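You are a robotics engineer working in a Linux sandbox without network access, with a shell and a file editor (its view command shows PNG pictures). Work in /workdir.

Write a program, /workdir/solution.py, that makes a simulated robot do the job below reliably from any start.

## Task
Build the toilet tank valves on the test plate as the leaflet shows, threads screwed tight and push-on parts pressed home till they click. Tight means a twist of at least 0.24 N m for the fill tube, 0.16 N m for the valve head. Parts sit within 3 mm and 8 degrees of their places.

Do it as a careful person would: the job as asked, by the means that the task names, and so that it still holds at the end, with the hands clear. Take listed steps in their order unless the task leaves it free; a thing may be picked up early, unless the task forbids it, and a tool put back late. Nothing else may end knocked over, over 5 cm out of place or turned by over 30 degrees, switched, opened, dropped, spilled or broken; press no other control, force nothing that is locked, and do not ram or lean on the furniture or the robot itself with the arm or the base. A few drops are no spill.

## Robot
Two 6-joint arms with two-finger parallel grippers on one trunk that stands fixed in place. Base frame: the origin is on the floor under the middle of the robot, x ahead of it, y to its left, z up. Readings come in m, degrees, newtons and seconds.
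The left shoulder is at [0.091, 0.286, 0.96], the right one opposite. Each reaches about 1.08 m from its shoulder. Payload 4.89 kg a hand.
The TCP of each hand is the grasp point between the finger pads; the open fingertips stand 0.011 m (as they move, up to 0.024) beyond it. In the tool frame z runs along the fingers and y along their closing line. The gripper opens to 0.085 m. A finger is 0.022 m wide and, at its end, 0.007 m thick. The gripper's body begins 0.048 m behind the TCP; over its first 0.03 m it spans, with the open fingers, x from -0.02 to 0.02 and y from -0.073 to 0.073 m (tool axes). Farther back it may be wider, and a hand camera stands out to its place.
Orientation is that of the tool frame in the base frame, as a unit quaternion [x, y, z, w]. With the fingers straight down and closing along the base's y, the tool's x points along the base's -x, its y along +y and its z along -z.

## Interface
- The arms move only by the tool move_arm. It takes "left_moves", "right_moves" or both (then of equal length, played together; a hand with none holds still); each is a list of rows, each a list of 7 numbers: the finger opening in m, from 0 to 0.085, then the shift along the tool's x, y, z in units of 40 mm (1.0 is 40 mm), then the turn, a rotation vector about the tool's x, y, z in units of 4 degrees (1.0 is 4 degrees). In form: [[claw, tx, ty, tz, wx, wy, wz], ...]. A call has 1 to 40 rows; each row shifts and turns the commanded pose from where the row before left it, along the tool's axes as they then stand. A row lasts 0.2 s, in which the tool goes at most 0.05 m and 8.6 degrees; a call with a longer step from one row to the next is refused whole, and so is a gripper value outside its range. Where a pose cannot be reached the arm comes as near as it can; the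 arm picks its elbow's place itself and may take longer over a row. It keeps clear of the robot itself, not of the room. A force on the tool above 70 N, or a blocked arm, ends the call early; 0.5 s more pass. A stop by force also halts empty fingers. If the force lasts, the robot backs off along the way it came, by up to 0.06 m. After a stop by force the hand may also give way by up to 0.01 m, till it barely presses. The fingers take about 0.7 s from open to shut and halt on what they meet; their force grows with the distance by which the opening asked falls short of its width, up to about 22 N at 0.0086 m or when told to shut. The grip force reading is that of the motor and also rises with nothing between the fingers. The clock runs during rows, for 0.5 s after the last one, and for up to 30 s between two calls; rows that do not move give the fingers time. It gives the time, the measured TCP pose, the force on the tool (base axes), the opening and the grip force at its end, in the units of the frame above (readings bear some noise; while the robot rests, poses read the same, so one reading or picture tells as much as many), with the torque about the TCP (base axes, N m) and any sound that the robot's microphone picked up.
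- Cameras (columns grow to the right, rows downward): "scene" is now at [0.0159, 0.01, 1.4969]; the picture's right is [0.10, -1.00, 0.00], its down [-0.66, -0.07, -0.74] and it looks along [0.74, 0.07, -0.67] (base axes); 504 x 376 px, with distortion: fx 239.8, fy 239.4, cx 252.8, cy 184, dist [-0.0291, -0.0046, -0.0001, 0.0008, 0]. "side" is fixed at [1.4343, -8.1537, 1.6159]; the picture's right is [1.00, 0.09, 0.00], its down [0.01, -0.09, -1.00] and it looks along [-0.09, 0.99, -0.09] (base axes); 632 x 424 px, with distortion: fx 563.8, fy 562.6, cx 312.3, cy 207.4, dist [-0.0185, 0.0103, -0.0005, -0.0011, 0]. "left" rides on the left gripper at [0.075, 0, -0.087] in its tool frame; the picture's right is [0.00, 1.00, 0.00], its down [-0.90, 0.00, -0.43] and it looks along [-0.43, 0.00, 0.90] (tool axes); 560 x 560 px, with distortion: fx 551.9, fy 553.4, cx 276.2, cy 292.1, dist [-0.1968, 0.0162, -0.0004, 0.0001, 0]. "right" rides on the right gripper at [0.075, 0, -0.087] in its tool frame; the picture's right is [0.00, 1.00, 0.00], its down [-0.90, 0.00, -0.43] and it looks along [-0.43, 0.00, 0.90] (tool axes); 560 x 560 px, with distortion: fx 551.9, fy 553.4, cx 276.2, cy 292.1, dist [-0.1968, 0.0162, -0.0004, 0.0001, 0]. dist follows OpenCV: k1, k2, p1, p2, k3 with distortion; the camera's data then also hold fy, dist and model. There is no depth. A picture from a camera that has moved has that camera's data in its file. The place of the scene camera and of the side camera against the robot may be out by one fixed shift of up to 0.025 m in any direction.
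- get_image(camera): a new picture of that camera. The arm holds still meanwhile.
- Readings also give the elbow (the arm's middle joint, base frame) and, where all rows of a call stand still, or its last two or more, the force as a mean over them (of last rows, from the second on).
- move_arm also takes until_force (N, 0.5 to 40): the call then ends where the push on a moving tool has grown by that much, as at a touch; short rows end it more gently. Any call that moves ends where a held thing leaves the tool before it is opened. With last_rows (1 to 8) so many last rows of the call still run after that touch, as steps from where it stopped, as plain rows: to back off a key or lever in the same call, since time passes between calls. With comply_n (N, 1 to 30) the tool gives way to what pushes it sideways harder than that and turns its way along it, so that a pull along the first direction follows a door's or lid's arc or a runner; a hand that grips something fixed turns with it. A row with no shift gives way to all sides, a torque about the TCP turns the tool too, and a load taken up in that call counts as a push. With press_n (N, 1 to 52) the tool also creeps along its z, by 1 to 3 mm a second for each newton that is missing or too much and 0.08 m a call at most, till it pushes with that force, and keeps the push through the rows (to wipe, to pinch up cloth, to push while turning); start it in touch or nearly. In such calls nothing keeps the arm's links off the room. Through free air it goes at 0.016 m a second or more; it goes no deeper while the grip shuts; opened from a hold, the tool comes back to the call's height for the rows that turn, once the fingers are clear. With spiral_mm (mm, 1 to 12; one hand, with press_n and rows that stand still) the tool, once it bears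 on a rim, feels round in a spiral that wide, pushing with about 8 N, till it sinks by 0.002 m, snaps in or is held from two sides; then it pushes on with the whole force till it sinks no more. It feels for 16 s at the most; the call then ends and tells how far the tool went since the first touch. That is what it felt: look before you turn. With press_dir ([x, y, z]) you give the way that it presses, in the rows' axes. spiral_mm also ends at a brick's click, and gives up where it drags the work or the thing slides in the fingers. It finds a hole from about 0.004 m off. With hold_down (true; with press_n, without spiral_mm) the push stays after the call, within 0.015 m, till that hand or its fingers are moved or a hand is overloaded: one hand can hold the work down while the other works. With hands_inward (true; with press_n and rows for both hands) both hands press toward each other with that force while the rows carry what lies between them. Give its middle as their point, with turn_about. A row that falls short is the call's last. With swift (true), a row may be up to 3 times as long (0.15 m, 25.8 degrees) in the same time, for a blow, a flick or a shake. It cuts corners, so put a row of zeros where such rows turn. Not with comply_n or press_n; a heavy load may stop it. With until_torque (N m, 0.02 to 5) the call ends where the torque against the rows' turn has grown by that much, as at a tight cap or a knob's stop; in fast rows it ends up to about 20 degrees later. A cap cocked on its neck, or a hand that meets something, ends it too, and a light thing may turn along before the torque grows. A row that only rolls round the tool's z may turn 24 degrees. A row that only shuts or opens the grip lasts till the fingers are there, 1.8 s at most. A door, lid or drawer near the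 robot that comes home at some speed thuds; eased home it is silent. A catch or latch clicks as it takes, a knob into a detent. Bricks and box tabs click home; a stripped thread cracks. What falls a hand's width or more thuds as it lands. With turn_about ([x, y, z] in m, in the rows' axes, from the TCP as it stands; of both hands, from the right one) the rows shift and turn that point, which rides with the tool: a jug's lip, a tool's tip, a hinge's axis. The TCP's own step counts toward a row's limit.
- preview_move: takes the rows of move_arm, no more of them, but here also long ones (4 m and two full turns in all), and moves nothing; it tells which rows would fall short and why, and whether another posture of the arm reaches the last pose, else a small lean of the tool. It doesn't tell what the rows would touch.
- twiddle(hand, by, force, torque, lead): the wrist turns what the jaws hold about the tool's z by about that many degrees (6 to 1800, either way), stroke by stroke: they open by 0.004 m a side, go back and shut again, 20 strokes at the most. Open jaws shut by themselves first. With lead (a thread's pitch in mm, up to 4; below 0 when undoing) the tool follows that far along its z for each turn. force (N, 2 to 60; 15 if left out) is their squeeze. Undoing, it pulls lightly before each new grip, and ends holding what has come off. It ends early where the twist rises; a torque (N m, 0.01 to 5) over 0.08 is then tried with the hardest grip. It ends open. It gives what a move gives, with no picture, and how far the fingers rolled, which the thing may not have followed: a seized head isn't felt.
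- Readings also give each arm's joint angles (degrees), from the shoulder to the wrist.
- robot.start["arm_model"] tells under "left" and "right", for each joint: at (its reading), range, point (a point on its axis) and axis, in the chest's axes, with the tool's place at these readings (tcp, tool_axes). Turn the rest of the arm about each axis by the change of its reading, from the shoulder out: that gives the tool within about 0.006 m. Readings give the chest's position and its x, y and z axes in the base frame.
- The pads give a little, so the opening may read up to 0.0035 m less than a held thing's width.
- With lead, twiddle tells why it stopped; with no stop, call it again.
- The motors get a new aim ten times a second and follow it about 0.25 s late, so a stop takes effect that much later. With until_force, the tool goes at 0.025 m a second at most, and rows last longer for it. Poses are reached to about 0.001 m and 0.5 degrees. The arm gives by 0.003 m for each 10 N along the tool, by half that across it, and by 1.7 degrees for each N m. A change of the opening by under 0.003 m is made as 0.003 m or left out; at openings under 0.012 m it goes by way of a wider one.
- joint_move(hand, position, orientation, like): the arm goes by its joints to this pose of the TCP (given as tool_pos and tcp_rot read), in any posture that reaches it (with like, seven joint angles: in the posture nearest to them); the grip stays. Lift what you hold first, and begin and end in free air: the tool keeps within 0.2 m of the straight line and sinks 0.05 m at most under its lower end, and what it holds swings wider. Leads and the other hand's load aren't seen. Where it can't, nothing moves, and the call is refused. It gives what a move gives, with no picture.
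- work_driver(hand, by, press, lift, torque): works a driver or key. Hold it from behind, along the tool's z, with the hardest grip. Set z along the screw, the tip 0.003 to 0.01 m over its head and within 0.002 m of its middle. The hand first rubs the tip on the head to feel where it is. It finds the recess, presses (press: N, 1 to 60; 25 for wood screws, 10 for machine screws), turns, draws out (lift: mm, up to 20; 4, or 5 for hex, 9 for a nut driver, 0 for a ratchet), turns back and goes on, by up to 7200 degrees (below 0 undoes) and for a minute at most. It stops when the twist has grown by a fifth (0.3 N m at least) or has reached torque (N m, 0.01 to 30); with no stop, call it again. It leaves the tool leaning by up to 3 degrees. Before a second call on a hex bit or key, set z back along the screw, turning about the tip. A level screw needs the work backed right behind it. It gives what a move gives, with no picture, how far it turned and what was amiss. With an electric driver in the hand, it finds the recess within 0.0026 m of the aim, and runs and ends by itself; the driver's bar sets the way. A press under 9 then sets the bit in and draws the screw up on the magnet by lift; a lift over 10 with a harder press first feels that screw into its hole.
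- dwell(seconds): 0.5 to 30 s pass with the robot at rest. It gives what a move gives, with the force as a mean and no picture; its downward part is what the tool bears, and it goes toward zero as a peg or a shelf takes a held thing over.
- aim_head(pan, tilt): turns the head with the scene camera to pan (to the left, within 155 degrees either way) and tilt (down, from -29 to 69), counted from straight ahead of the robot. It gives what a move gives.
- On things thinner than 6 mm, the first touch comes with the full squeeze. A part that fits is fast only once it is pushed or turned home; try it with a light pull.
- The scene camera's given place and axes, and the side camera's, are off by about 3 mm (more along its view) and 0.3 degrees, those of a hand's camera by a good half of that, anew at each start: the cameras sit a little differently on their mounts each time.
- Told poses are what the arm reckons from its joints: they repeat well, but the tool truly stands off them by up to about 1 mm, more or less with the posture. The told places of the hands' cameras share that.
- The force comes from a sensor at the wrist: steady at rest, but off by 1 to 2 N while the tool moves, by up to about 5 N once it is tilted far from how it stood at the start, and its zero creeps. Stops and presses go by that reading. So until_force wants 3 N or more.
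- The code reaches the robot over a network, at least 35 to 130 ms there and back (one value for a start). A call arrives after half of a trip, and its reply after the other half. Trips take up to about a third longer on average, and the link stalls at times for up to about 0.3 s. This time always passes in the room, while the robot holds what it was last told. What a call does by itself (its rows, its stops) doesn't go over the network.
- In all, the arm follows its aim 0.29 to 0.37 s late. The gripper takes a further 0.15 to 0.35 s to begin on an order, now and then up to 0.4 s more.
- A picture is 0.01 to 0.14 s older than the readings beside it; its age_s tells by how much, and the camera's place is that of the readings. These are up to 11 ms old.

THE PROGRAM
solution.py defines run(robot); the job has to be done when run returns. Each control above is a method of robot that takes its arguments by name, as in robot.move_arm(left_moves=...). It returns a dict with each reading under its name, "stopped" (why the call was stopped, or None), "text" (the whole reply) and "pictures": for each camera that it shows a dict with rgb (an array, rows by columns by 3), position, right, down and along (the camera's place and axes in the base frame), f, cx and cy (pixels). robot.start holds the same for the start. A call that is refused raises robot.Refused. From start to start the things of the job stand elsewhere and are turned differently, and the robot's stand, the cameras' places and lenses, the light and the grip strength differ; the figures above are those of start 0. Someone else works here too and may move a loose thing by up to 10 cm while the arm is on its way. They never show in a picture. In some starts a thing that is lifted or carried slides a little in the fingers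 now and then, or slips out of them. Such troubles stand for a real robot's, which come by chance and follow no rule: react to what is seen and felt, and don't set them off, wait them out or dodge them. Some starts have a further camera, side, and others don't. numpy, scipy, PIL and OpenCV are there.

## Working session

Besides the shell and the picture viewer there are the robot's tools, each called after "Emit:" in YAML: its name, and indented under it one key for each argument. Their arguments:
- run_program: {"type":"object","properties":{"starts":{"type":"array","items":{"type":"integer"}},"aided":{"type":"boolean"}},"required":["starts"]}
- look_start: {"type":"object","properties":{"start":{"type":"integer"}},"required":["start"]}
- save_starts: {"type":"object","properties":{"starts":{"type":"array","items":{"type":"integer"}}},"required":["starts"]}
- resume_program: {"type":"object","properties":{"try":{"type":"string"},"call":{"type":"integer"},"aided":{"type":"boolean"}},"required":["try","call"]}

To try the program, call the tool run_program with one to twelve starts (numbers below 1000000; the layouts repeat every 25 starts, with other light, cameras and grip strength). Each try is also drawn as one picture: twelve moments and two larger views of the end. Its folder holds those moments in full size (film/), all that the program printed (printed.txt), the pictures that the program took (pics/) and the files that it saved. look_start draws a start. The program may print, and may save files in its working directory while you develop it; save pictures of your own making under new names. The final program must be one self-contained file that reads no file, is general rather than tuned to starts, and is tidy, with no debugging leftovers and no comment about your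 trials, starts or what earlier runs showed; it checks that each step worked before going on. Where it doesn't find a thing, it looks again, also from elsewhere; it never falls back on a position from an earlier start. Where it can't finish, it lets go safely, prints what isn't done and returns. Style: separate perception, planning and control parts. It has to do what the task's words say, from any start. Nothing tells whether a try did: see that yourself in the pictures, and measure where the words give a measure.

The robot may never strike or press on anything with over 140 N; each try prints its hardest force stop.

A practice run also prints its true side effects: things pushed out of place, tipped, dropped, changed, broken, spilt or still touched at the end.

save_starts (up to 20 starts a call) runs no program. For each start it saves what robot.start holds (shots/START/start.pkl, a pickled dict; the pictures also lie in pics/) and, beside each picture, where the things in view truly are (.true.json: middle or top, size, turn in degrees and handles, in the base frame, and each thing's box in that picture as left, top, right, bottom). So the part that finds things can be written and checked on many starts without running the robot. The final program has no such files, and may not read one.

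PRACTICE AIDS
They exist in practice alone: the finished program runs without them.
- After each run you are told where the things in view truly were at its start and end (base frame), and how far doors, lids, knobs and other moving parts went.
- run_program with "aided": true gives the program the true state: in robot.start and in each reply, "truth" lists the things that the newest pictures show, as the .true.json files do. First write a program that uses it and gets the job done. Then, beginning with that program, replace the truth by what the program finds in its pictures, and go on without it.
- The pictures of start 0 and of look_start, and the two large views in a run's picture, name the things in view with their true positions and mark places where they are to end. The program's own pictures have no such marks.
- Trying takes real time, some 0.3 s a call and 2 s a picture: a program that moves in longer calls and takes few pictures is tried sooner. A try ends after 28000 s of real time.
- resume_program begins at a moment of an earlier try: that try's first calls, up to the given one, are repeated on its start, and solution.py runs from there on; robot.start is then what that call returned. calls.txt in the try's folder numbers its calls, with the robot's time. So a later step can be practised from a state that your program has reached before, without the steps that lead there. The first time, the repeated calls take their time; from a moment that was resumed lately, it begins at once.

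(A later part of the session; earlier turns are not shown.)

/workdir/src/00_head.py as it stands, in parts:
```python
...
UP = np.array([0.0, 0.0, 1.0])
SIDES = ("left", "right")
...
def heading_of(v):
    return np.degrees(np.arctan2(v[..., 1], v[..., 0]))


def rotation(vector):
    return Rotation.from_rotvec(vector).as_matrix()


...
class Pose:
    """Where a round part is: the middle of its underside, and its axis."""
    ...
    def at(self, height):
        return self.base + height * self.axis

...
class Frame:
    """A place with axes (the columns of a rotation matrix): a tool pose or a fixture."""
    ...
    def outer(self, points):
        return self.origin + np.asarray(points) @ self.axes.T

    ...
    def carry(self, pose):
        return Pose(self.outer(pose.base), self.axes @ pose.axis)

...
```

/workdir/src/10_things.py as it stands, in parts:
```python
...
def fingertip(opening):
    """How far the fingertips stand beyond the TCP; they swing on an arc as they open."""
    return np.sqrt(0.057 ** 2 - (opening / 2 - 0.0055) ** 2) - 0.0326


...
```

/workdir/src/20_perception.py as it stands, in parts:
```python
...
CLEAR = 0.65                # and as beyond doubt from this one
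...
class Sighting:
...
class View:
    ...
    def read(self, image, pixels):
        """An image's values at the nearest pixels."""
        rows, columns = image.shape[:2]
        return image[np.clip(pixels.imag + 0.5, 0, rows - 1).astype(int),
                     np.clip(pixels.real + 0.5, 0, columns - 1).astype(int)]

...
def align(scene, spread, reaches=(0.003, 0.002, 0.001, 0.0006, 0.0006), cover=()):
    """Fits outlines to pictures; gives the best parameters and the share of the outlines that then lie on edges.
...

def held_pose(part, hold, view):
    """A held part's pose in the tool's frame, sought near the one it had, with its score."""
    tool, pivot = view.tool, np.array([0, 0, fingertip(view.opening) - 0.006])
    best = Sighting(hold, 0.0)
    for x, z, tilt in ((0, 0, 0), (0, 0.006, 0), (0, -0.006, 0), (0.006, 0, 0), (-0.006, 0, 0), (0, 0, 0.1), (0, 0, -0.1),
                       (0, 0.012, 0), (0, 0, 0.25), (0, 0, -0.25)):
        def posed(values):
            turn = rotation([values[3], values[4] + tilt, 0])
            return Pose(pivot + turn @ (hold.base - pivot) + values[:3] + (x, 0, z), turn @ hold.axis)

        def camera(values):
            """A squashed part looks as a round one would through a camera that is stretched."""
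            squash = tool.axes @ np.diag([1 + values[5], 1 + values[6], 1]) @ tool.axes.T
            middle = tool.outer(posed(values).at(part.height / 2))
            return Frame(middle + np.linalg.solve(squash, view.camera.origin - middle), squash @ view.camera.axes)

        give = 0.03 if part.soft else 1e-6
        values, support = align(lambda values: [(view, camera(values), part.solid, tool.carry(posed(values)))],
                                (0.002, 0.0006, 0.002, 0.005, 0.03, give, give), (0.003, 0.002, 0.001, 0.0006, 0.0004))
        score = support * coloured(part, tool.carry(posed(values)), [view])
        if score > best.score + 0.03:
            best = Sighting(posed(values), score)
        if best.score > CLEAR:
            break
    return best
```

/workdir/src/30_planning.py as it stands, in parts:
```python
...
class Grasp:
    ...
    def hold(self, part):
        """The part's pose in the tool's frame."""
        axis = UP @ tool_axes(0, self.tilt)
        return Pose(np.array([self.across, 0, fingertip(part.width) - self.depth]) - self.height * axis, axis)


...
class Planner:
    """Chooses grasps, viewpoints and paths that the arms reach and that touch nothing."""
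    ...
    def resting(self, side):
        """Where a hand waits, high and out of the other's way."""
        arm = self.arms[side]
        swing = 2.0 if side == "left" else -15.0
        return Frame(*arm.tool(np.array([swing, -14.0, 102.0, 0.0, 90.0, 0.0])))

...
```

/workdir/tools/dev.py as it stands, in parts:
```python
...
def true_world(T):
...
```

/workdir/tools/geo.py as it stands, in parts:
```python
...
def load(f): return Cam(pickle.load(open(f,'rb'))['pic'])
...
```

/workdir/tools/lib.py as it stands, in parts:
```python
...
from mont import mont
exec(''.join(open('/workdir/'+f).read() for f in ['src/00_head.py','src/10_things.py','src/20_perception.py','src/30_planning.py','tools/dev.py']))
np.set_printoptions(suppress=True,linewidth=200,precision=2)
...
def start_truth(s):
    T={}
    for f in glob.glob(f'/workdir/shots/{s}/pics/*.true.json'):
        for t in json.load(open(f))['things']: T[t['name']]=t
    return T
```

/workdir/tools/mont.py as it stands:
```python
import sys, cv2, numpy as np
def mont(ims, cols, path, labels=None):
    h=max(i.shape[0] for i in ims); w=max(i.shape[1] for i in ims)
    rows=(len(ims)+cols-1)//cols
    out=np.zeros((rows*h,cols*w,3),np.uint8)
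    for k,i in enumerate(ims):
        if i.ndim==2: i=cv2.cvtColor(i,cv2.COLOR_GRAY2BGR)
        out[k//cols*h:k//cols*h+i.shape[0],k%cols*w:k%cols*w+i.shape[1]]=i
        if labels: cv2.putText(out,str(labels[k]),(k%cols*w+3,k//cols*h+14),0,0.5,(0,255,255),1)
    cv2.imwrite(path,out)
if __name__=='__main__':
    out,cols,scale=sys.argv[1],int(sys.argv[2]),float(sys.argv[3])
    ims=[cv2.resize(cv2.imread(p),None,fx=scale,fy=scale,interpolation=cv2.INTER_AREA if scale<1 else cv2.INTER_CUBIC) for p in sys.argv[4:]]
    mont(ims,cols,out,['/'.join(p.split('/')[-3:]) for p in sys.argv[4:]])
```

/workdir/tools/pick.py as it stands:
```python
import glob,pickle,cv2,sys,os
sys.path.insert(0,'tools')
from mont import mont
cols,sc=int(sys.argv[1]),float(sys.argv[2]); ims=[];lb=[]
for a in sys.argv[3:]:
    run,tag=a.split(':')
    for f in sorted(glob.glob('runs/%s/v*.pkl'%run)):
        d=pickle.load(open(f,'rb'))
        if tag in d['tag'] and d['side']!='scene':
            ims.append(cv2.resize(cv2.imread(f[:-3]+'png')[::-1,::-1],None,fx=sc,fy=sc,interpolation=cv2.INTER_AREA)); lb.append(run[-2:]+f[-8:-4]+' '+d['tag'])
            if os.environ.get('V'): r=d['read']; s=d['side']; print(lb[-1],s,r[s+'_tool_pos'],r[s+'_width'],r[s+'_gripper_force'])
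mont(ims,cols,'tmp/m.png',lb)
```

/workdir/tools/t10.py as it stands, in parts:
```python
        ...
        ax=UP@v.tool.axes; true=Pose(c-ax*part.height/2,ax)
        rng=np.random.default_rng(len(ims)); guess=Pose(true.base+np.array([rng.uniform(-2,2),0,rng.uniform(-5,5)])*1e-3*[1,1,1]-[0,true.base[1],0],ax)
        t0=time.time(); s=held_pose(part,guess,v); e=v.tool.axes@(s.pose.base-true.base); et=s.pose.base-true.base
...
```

View /workdir/tmp/m.png

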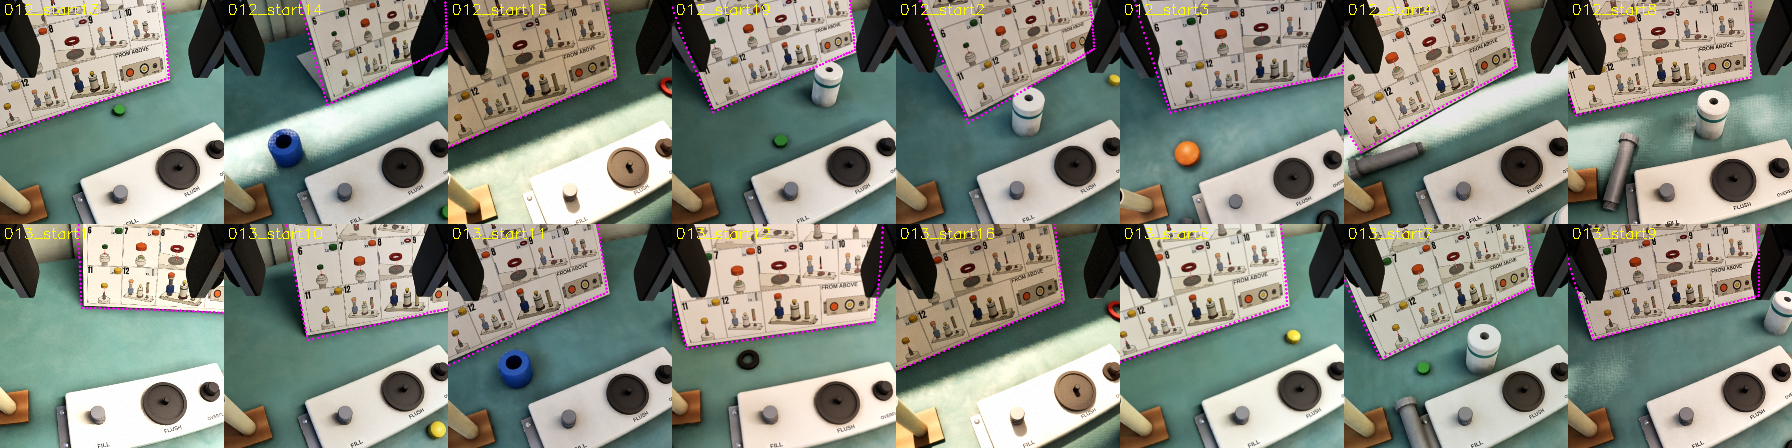

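View /workdir/tmp/m2.png

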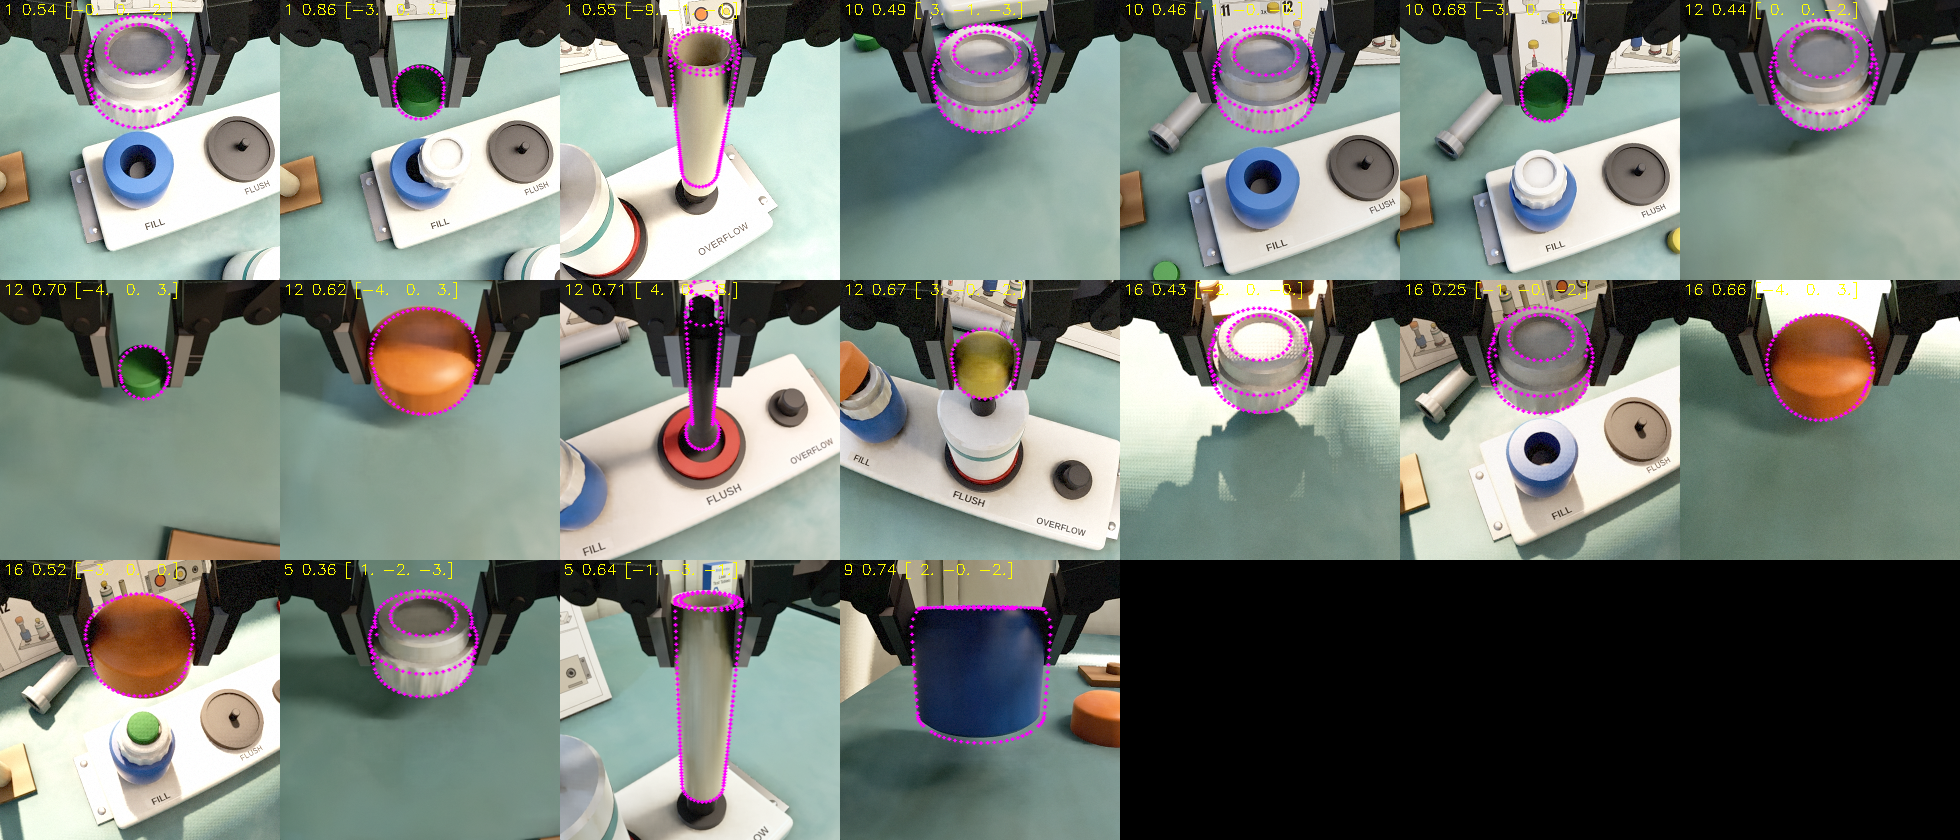

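```bash
cd /workdir && python - <<'EOF'
s=open('src/20_perception.py').read()
i=s.index('def held_pose'); 
s=s[:i]+'''def held_pose(part, hold, view):
    """A held part's pose in the tool's frame, with its score: near the one it had, or slid from there."""
    tool, pivot = view.tool, np.array([0, 0, fingertip(view.opening) - 0.006])

    def fit(slide, tilt, slack):
        def posed(values):
            turn = rotation([0, values[3] + tilt, 0])
            return Pose(pivot + turn @ (hold.base - pivot) + values[:3] + slide * UP, turn @ hold.axis)

        def camera(values):
            """A squashed part looks as a round one would through a camera that is stretched."""
            squash = tool.axes @ np.diag(1 + values[4] + np.array([values[5], values[6], 0])) @ tool.axes.T
            middle = tool.outer(posed(values).at(part.height / 2))
            return Frame(middle + np.linalg.solve(squash, view.camera.origin - middle), squash @ view.camera.axes)

        give = 0.03 if part.soft else 1e-6
        values, support = align(lambda values: [(view, camera(values), part.solid, tool.carry(posed(values)))],
                                (0.001, 0.001, slack, 0.015, 0.015, give, give), (0.003, 0.002, 0.001, 0.0006, 0.0004))
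        return Sighting(posed(values * (1, 0.3, 1, 1, 1, 1, 1)), support)

    best = fit(0, 0, 0.001)
    if best.score < CLEAR or np.linalg.norm(best.pose.base - hold.base) > 0.002:
        tilts = (0, 0.08, -0.08, 0.2, -0.2) if part.height > 0.04 else (0,)
        slid = max((fit(slide, tilt, 0.005) for slide in (0, 0.005, -0.005, 0.01, -0.01) for tilt in tilts),
                   key=lambda sighting: sighting.score - 8 * np.linalg.norm(sighting.pose.base - hold.base))
        if slid.score > best.score - 0.05 and np.linalg.norm(slid.pose.base - hold.base) > 0.0025:
            best = slid
    return best

'''
open('src/20_perception.py','w').write(s)
s=open('tools/t10.py').read()
s=s.replace("np.array([rng.uniform(-2,2),0,rng.uniform(-5,5)])","np.array([rng.normal(),0,rng.normal()+SL*rng.choice([-1,1])])").replace("rng=np.random.default_rng(len(ims))","").replace("; guess","guess").replace("E={}","E={}; rng=np.random.default_rng(0); SL=float(os.environ.get('SL',0))")
open('tools/t10.py','w').write(s)
EOF
export OMP_NUM_THREADS=1; (python tools/t10.py '013*' > tmp/a.txt 2>&1 & SL=5 python tools/t10.py '013*' > tmp/b.txt 2>&1; wait); cat tmp/a.txt tmp/b.txt; V=1 python tools/pick.py 6 0.3 '013*:lifted flush seal' '013*:lifted shank' '013*:lifted valve seal'
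```

```text
shank gasket    n16 score min 0.60 med 0.68 mean [-0.5  -0.08  0.22] sd [1.16 0.61 1.52] xy rms 1.4 max 3.8 ang 0.0 0.1 t0.09
float cup       n14 score min 0.84 med 0.95 mean [-0.1  -0.03  0.48] sd [0.8  0.71 0.92] xy rms 1.0 max 2.0 ang 0.2 0.4 t0.10
valve head      n14 score min 0.44 med 0.61 mean [-0.07 -0.27 -1.13] sd [0.69 0.57 1.88] xy rms 1.0 max 2.1 ang 0.1 0.1 t0.18
valve seal      n13 score min 0.51 med 0.72 mean [ 0.06 -0.11 -0.77] sd [1.09 0.72 1.77] xy rms 1.5 max 3.7 ang 0.0 0.1 t0.10
valve cap       n12 score min 0.80 med 0.94 mean [-0.68 -0.24 -0.3 ] sd [0.6  0.51 0.87] xy rms 1.1 max 2.0 ang 0.0 0.1 t0.07
flush seal      n10 score min 0.72 med 0.87 mean [0.02 0.31 0.88] sd [0.77 0.45 1.21] xy rms 0.9 max 1.5 ang 0.2 0.7 t0.09
guide post      n12 score min 0.65 med 0.77 mean [-0.13 -0.14 -0.57] sd [0.7  0.47 1.16] xy rms 0.9 max 1.6 ang 0.1 0.3 t0.08
flush canister  n12 score min 0.71 med 0.80 mean [0.22 0.16 0.82] sd [0.71 0.44 1.36] xy rms 0.9 max 1.5 ang 0.4 4.3 t0.22
stop knob       n12 score min 0.59 med 0.80 mean [-0.03  0.08  0.71] sd [0.78 0.36 1.15] xy rms 0.9 max 1.7 ang 0.0 0.0 t0.10
overflow tube   n12 score min 0.54 med 0.78 mean [-0.72 -0.16 -0.16] sd [1.8  1.01 0.97] xy rms 2.1 max 6.2 ang 0.5 4.7 t0.24
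shank gasket    n16 score min 0.59 med 0.68 mean [-0.87 -0.08  1.12] sd [1.24 0.61 2.44] xy rms 1.8 max 4.2 ang 0.1 0.2 t0.11
float cup       n14 score min 0.66 med 0.94 mean [-0.29 -0.04  0.52] sd [0.87 0.71 2.35] xy rms 2.2 max 4.1 ang 0.1 0.4 t0.31
valve head      n14 score min 0.42 med 0.61 mean [ 0.06 -0.29 -1.39] sd [0.8  0.56 2.28] xy rms 1.3 max 2.9 ang 0.1 0.2 t0.16
valve seal      n13 score min 0.53 med 0.75 mean [ 0.03 -0.1  -0.52] sd [1.03 0.71 1.72] xy rms 1.4 max 3.5 ang 0.0 0.2 t0.12
valve cap       n12 score min 0.57 med 0.94 mean [-0.33 -0.22 -1.07] sd [0.72 0.51 1.06] xy rms 1.0 max 1.9 ang 0.0 0.1 t0.14
flush seal      n10 score min 0.71 med 0.86 mean [-0.97  0.3   2.76] sd [1.21 0.44 2.09] xy rms 1.6 max 3.0 ang 0.3 0.8 t0.09
guide post      n12 score min 0.66 med 0.73 mean [ 0.09 -0.13 -1.95] sd [0.99 0.47 4.6 ] xy rms 1.6 max 2.8 ang 0.2 0.4 t0.09
flush canister  n12 score min 0.64 med 0.81 mean [-0.17  0.16  1.24] sd [0.67 0.44 1.5 ] xy rms 0.9 max 2.0 ang 0.1 0.3 t0.57
stop knob       n12 score min 0.55 med 0.91 mean [-0.29  0.08  1.89] sd [0.83 0.35 1.7 ] xy rms 1.1 max 2.0 ang 0.0 0.0 t0.13
overflow tube   n12 score min 0.55 med 0.77 mean [-1.32 -0.16  0.22] sd [2.7  1.   2.58] xy rms 3.4 max 7.0 ang 0.9 4.7 t0.35
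3*v154 lifted flush seal right [0.8504, -0.2612, 0.7944] 0.0553 5.8
3*v153 lifted flush seal right [0.792, -0.3103, 0.7948] 0.0547 5.9
3*v155 lifted flush seal right [0.6773, -0.1439, 0.7948] 0.0552 6.5
3*v163 lifted flush seal right [0.9512, -0.3685, 0.7934] 0.0529 0.1
3*v158 lifted flush seal right [0.7071, -0.1119, 0.7938] 0.0548 4.8
3*v193 lifted flush seal right [0.7792, -0.3066, 0.7953] 0.0559 0.1
3*v040 lifted shank gasket left [0.7059, 0.1087, 0.7939] 0.0385 9.3
3*v040 lifted shank gasket left [0.8391, 0.1931, 0.7941] 0.0389 7.9
3*v041 lifted shank gasket right [0.7336, 0.1003, 0.7937] 0.038 7.3
3*v040 lifted shank gasket left [0.9476, 0.1004, 0.7951] 0.038 7.3
3*v044 lifted shank gasket left [0.7931, 0.477, 0.7951] 0.0384 6.3
3*v040 lifted shank gasket left [0.6995, 0.3726, 0.7941] 0.0383 9.4
3*v040 lifted shank gasket left [0.694, 0.3488, 0.7938] 0.0389 8.3
3*v041 lifted shank gasket right [0.6899, -0.2209, 0.7947] 0.0388 7.7
3*v115 lifted valve seal left [0.6151, 0.0701, 0.799] 0.0232 15.0
3*v115 lifted valve seal left [0.8309, 0.1317, 0.8008] 0.0232 13.0
3*v116 lifted valve seal left [0.9646, 0.4337, 0.8003] 0.0228 20.7
3*v123 lifted valve seal right [0.6143, 0.0063, 0.7981] 0.0232 12.1
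3*v115 lifted valve seal left [0.8013, 0.1379, 0.8003] 0.0228 14.0
3*v154 lifted valve seal left [0.9428, 0.053, 0.8005] 0.0232 16.4
3*v118 lifted valve seal right [0.6887, -0.1625, 0.8188] 0.0192 0.1
```

```bash
cd /workdir && cat > tools/t11.py <<'EOF'
from lib import *
for s in range(25):
    st=pickle.load(open('shots/%d/start.pkl'%s,'rb')); pl=true_world(start_truth(s)).plate
    print(s,pl.origin[:2],'%.0f'%heading_of(pl.axes[:,0]),'L',np.array(st['left_tool_pos']),'R',np.array(st['right_tool_pos']),st['head pan, tilt'], np.array(st['left_tcp_rot']))
P=Planner(st); print([P.resting(s).origin for s in SIDES])
EOF
python tools/t11.py; grep -h -m3 -A1 "heard" runs/011_start0/printed.txt | cut -c1-400; grep -h "torque" runs/011_start0/printed.txt | cut -c1-600
```

```text
0 [ 0.87 -0.07] 0 L [0.56 0.4  1.1 ] R [ 0.54 -0.15  1.04] [5.6, 41.8] [0. 1. 0. 0.]
1 [ 0.82 -0.02] 0 L [0.58 0.4  1.04] R [ 0.54 -0.13  1.03] [11.3, 49.0] [0. 1. 0. 0.]
  #97 356s l 6 {'press_n': 14} [0.8688, 0.0256, 0.9435] F [3.8, -2.3, 13.5] Tz -0.08 w 0.0468 21.9  ['heard: snap']
   height 0.15192085656120702
--
  #133 426s l 6 {'press_n': 20} [0.8656, -0.0844, 0.8788] F [-3.1, 2.0, 19.3] Tz -0.01 w 0.0144 21.5  ['heard: snap']
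   height 0.006209760446472035
--
  #167 490s r 6 {'press_n': 20} [0.8707, -0.0848, 0.9083] F [-1.4, -1.1, 17.1] Tz 0.0 w 0.028 21.9  ['heard: snap']
   height 0.11703783987605332
  #34 117s l 0 {'by': 720, 'force': 20, 'torque': 0.32, 'lead': 2} [0.8686, 0.0264, 0.8973] F [-0.2, -0.2, -0.2] Tz 0.0 w 0.0405 0.1  ['fingers rolled: 720.0', 'strokes: 6']
  #35 156s l 0 {'by': 720, 'force': 20, 'torque': 0.32, 'lead': 2} [0.8703, 0.0252, 0.896] F [-0.4, 0.4, 0.1] Tz 0.0 w 0.0405 0.1 the twist at the wrist rose to the torque asked for ['fingers rolled: 366.0', 'strokes: 5']
  #67 270s l 0 {'by': 720, 'force': 20, 'torque': 0.21, 'lead': 2} [0.8706, 0.0252, 0.9277] F [-0.4, 0.2, 0.3] Tz 0.02 w 0.0664 0.1  ['fingers rolled: 720.0', 'strokes: 6']
  #68 310s l 0 {'by': 720, 'force': 20, 'torque': 0.21, 'lead': 2} [0.8694, 0.0255, 0.9255] F [-0.2, -0.2, -0.1] Tz 0.0 w 0.0659 0.1 the twist at the wrist rose to the torque asked for ['fingers rolled: 341.0', 'strokes: 5']Traceback (most recent call last):
  File "/workdir/tools/t11.py", line 4, in <module>
    print(s,pl.origin[:2],'%.0f'%heading_of(pl.axes[:,0]),'L',np.array(st['left_tool_pos']),'R',np.array(st['right_tool_pos']),st['head pan, tilt'], np.array(st['left_tcp_rot']))
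                                                                                                                               ~~^^^^^^^^^^^^^^^^^^
KeyError: 'head pan, tilt'
```

```bash
cd /workdir && sed -i "s/st\['head pan, tilt'\]/st.get('head pan, tilt')/" tools/t11.py && python tools/t11.py
```

```text
0 [ 0.87 -0.07] 0 L [0.56 0.4  1.1 ] R [ 0.54 -0.15  1.04] [5.6, 41.8] [0. 1. 0. 0.]
1 [ 0.82 -0.02] 0 L [0.58 0.4  1.04] R [ 0.54 -0.13  1.03] [11.3, 49.0] [0. 1. 0. 0.]
2 [ 0.82 -0.12] 0 L [0.54 0.34 1.09] R [ 0.63 -0.18  1.02] None [0. 1. 0. 0.]
3 [0.73 0.42] 45 L [0.42 0.54 1.09] R [0.38 0.07 1.08] [29.2, 45.4] [ 0.  1. -0. -0.]
4 [ 0.87 -0.07] 0 L [0.55 0.41 1.09] R [ 0.55 -0.09  1.1 ] [1.3, 37.3] [-0.  1.  0.  0.]
5 [ 0.87 -0.07] 0 L [0.48 0.4  1.09] R [ 0.55 -0.09  1.03] [11.9, 41.0] [0. 1. 0. 0.]
6 [ 0.82 -0.07] 0 L [0.59 0.22 1.04] R [ 0.6  -0.28  1.04] [-1.5, 43.8] [ 0.  1. -0.  0.]
7 [ 0.82 -0.07] 0 L [0.67 0.37 1.1 ] R [ 0.55 -0.11  1.05] [3.8, 43.9] [0. 1. 0. 0.]
8 [ 0.82 -0.02] 0 L [0.6  0.37 1.04] R [ 0.56 -0.04  1.01] [2.9, 44.6] [ 0.  1. -0. -0.]
9 [ 0.82 -0.17] 0 L [0.54 0.14 1.03] R [ 0.59 -0.26  1.06] [-4.0, 43.0] [-0.  1.  0.  0.]
10 [ 0.87 -0.07] 0 L [0.55 0.28 1.04] R [ 0.54 -0.13  1.03] [0.6, 42.5] [0. 1. 0. 0.]
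11 [ 0.87 -0.12] 0 L [0.53 0.31 1.09] R [ 0.62 -0.22  1.02] None [ 0.  1.  0. -0.]
12 [ 0.82 -0.02] 0 L [0.59 0.34 1.1 ] R [ 0.55 -0.12  1.05] [-0.8, 35.6] [0. 1. 0. 0.]
13 [ 0.82 -0.17] 0 L [0.54 0.16 1.08] R [ 0.59 -0.34  1.08] [-5.2, 43.9] [0. 1. 0. 0.]
14 [ 0.82 -0.07] 0 L [0.53 0.2  1.09] R [ 0.51 -0.24  1.1 ] None [0. 1. 0. 0.]
15 [ 0.82 -0.07] 0 L [0.57 0.23 1.09] R [ 0.63 -0.17  1.06] [2.3, 43.8] [ 0.  1. -0.  0.]
16 [ 0.82 -0.12] 0 L [0.59 0.41 1.04] R [ 0.54 -0.13  1.  ] [3.4, 44.3] [0. 1. 0. 0.]
17 [ 0.82 -0.07] 0 L [0.55 0.28 1.09] R [ 0.55 -0.12  1.07] [2.3, 43.5] [0. 1. 0. 0.]
18 [ 0.82 -0.17] 0 L [0.58 0.25 1.  ] R [ 0.59 -0.19  1.03] None [0. 1. 0. 0.]
19 [ 0.82 -0.12] 0 L [0.62 0.35 1.06] R [ 0.65 -0.19  1.03] [12.7, 36.2] [-0.  1.  0.  0.]
20 [ 0.82 -0.12] 0 L [0.71 0.31 1.01] R [ 0.61 -0.36  1.08] [-7.6, 44.5] [0. 1. 0. 0.]
21 [ 0.87 -0.07] 0 L [0.53 0.28 1.09] R [ 0.53 -0.19  1.06] [5.2, 39.6] [0. 1. 0. 0.]
22 [ 0.82 -0.07] 0 L [0.58 0.22 1.08] R [ 0.67 -0.34  1.01] [3.3, 43.5] [-0.  1.  0.  0.]
23 [ 0.82 -0.17] 0 L [0.59 0.18 1.  ] R [ 0.65 -0.38  1.08] [-9.2, 44.0] [0. 1. 0. 0.]
24 [ 0.82 -0.17] 0 L [0.59 0.22 1.01] R [ 0.66 -0.35  1.09] [-1.0, 44.2] [0. 1. 0. 0.]
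[array([0.44, 0.27, 1.14]), array([ 0.47, -0.39,  1.14])]
```

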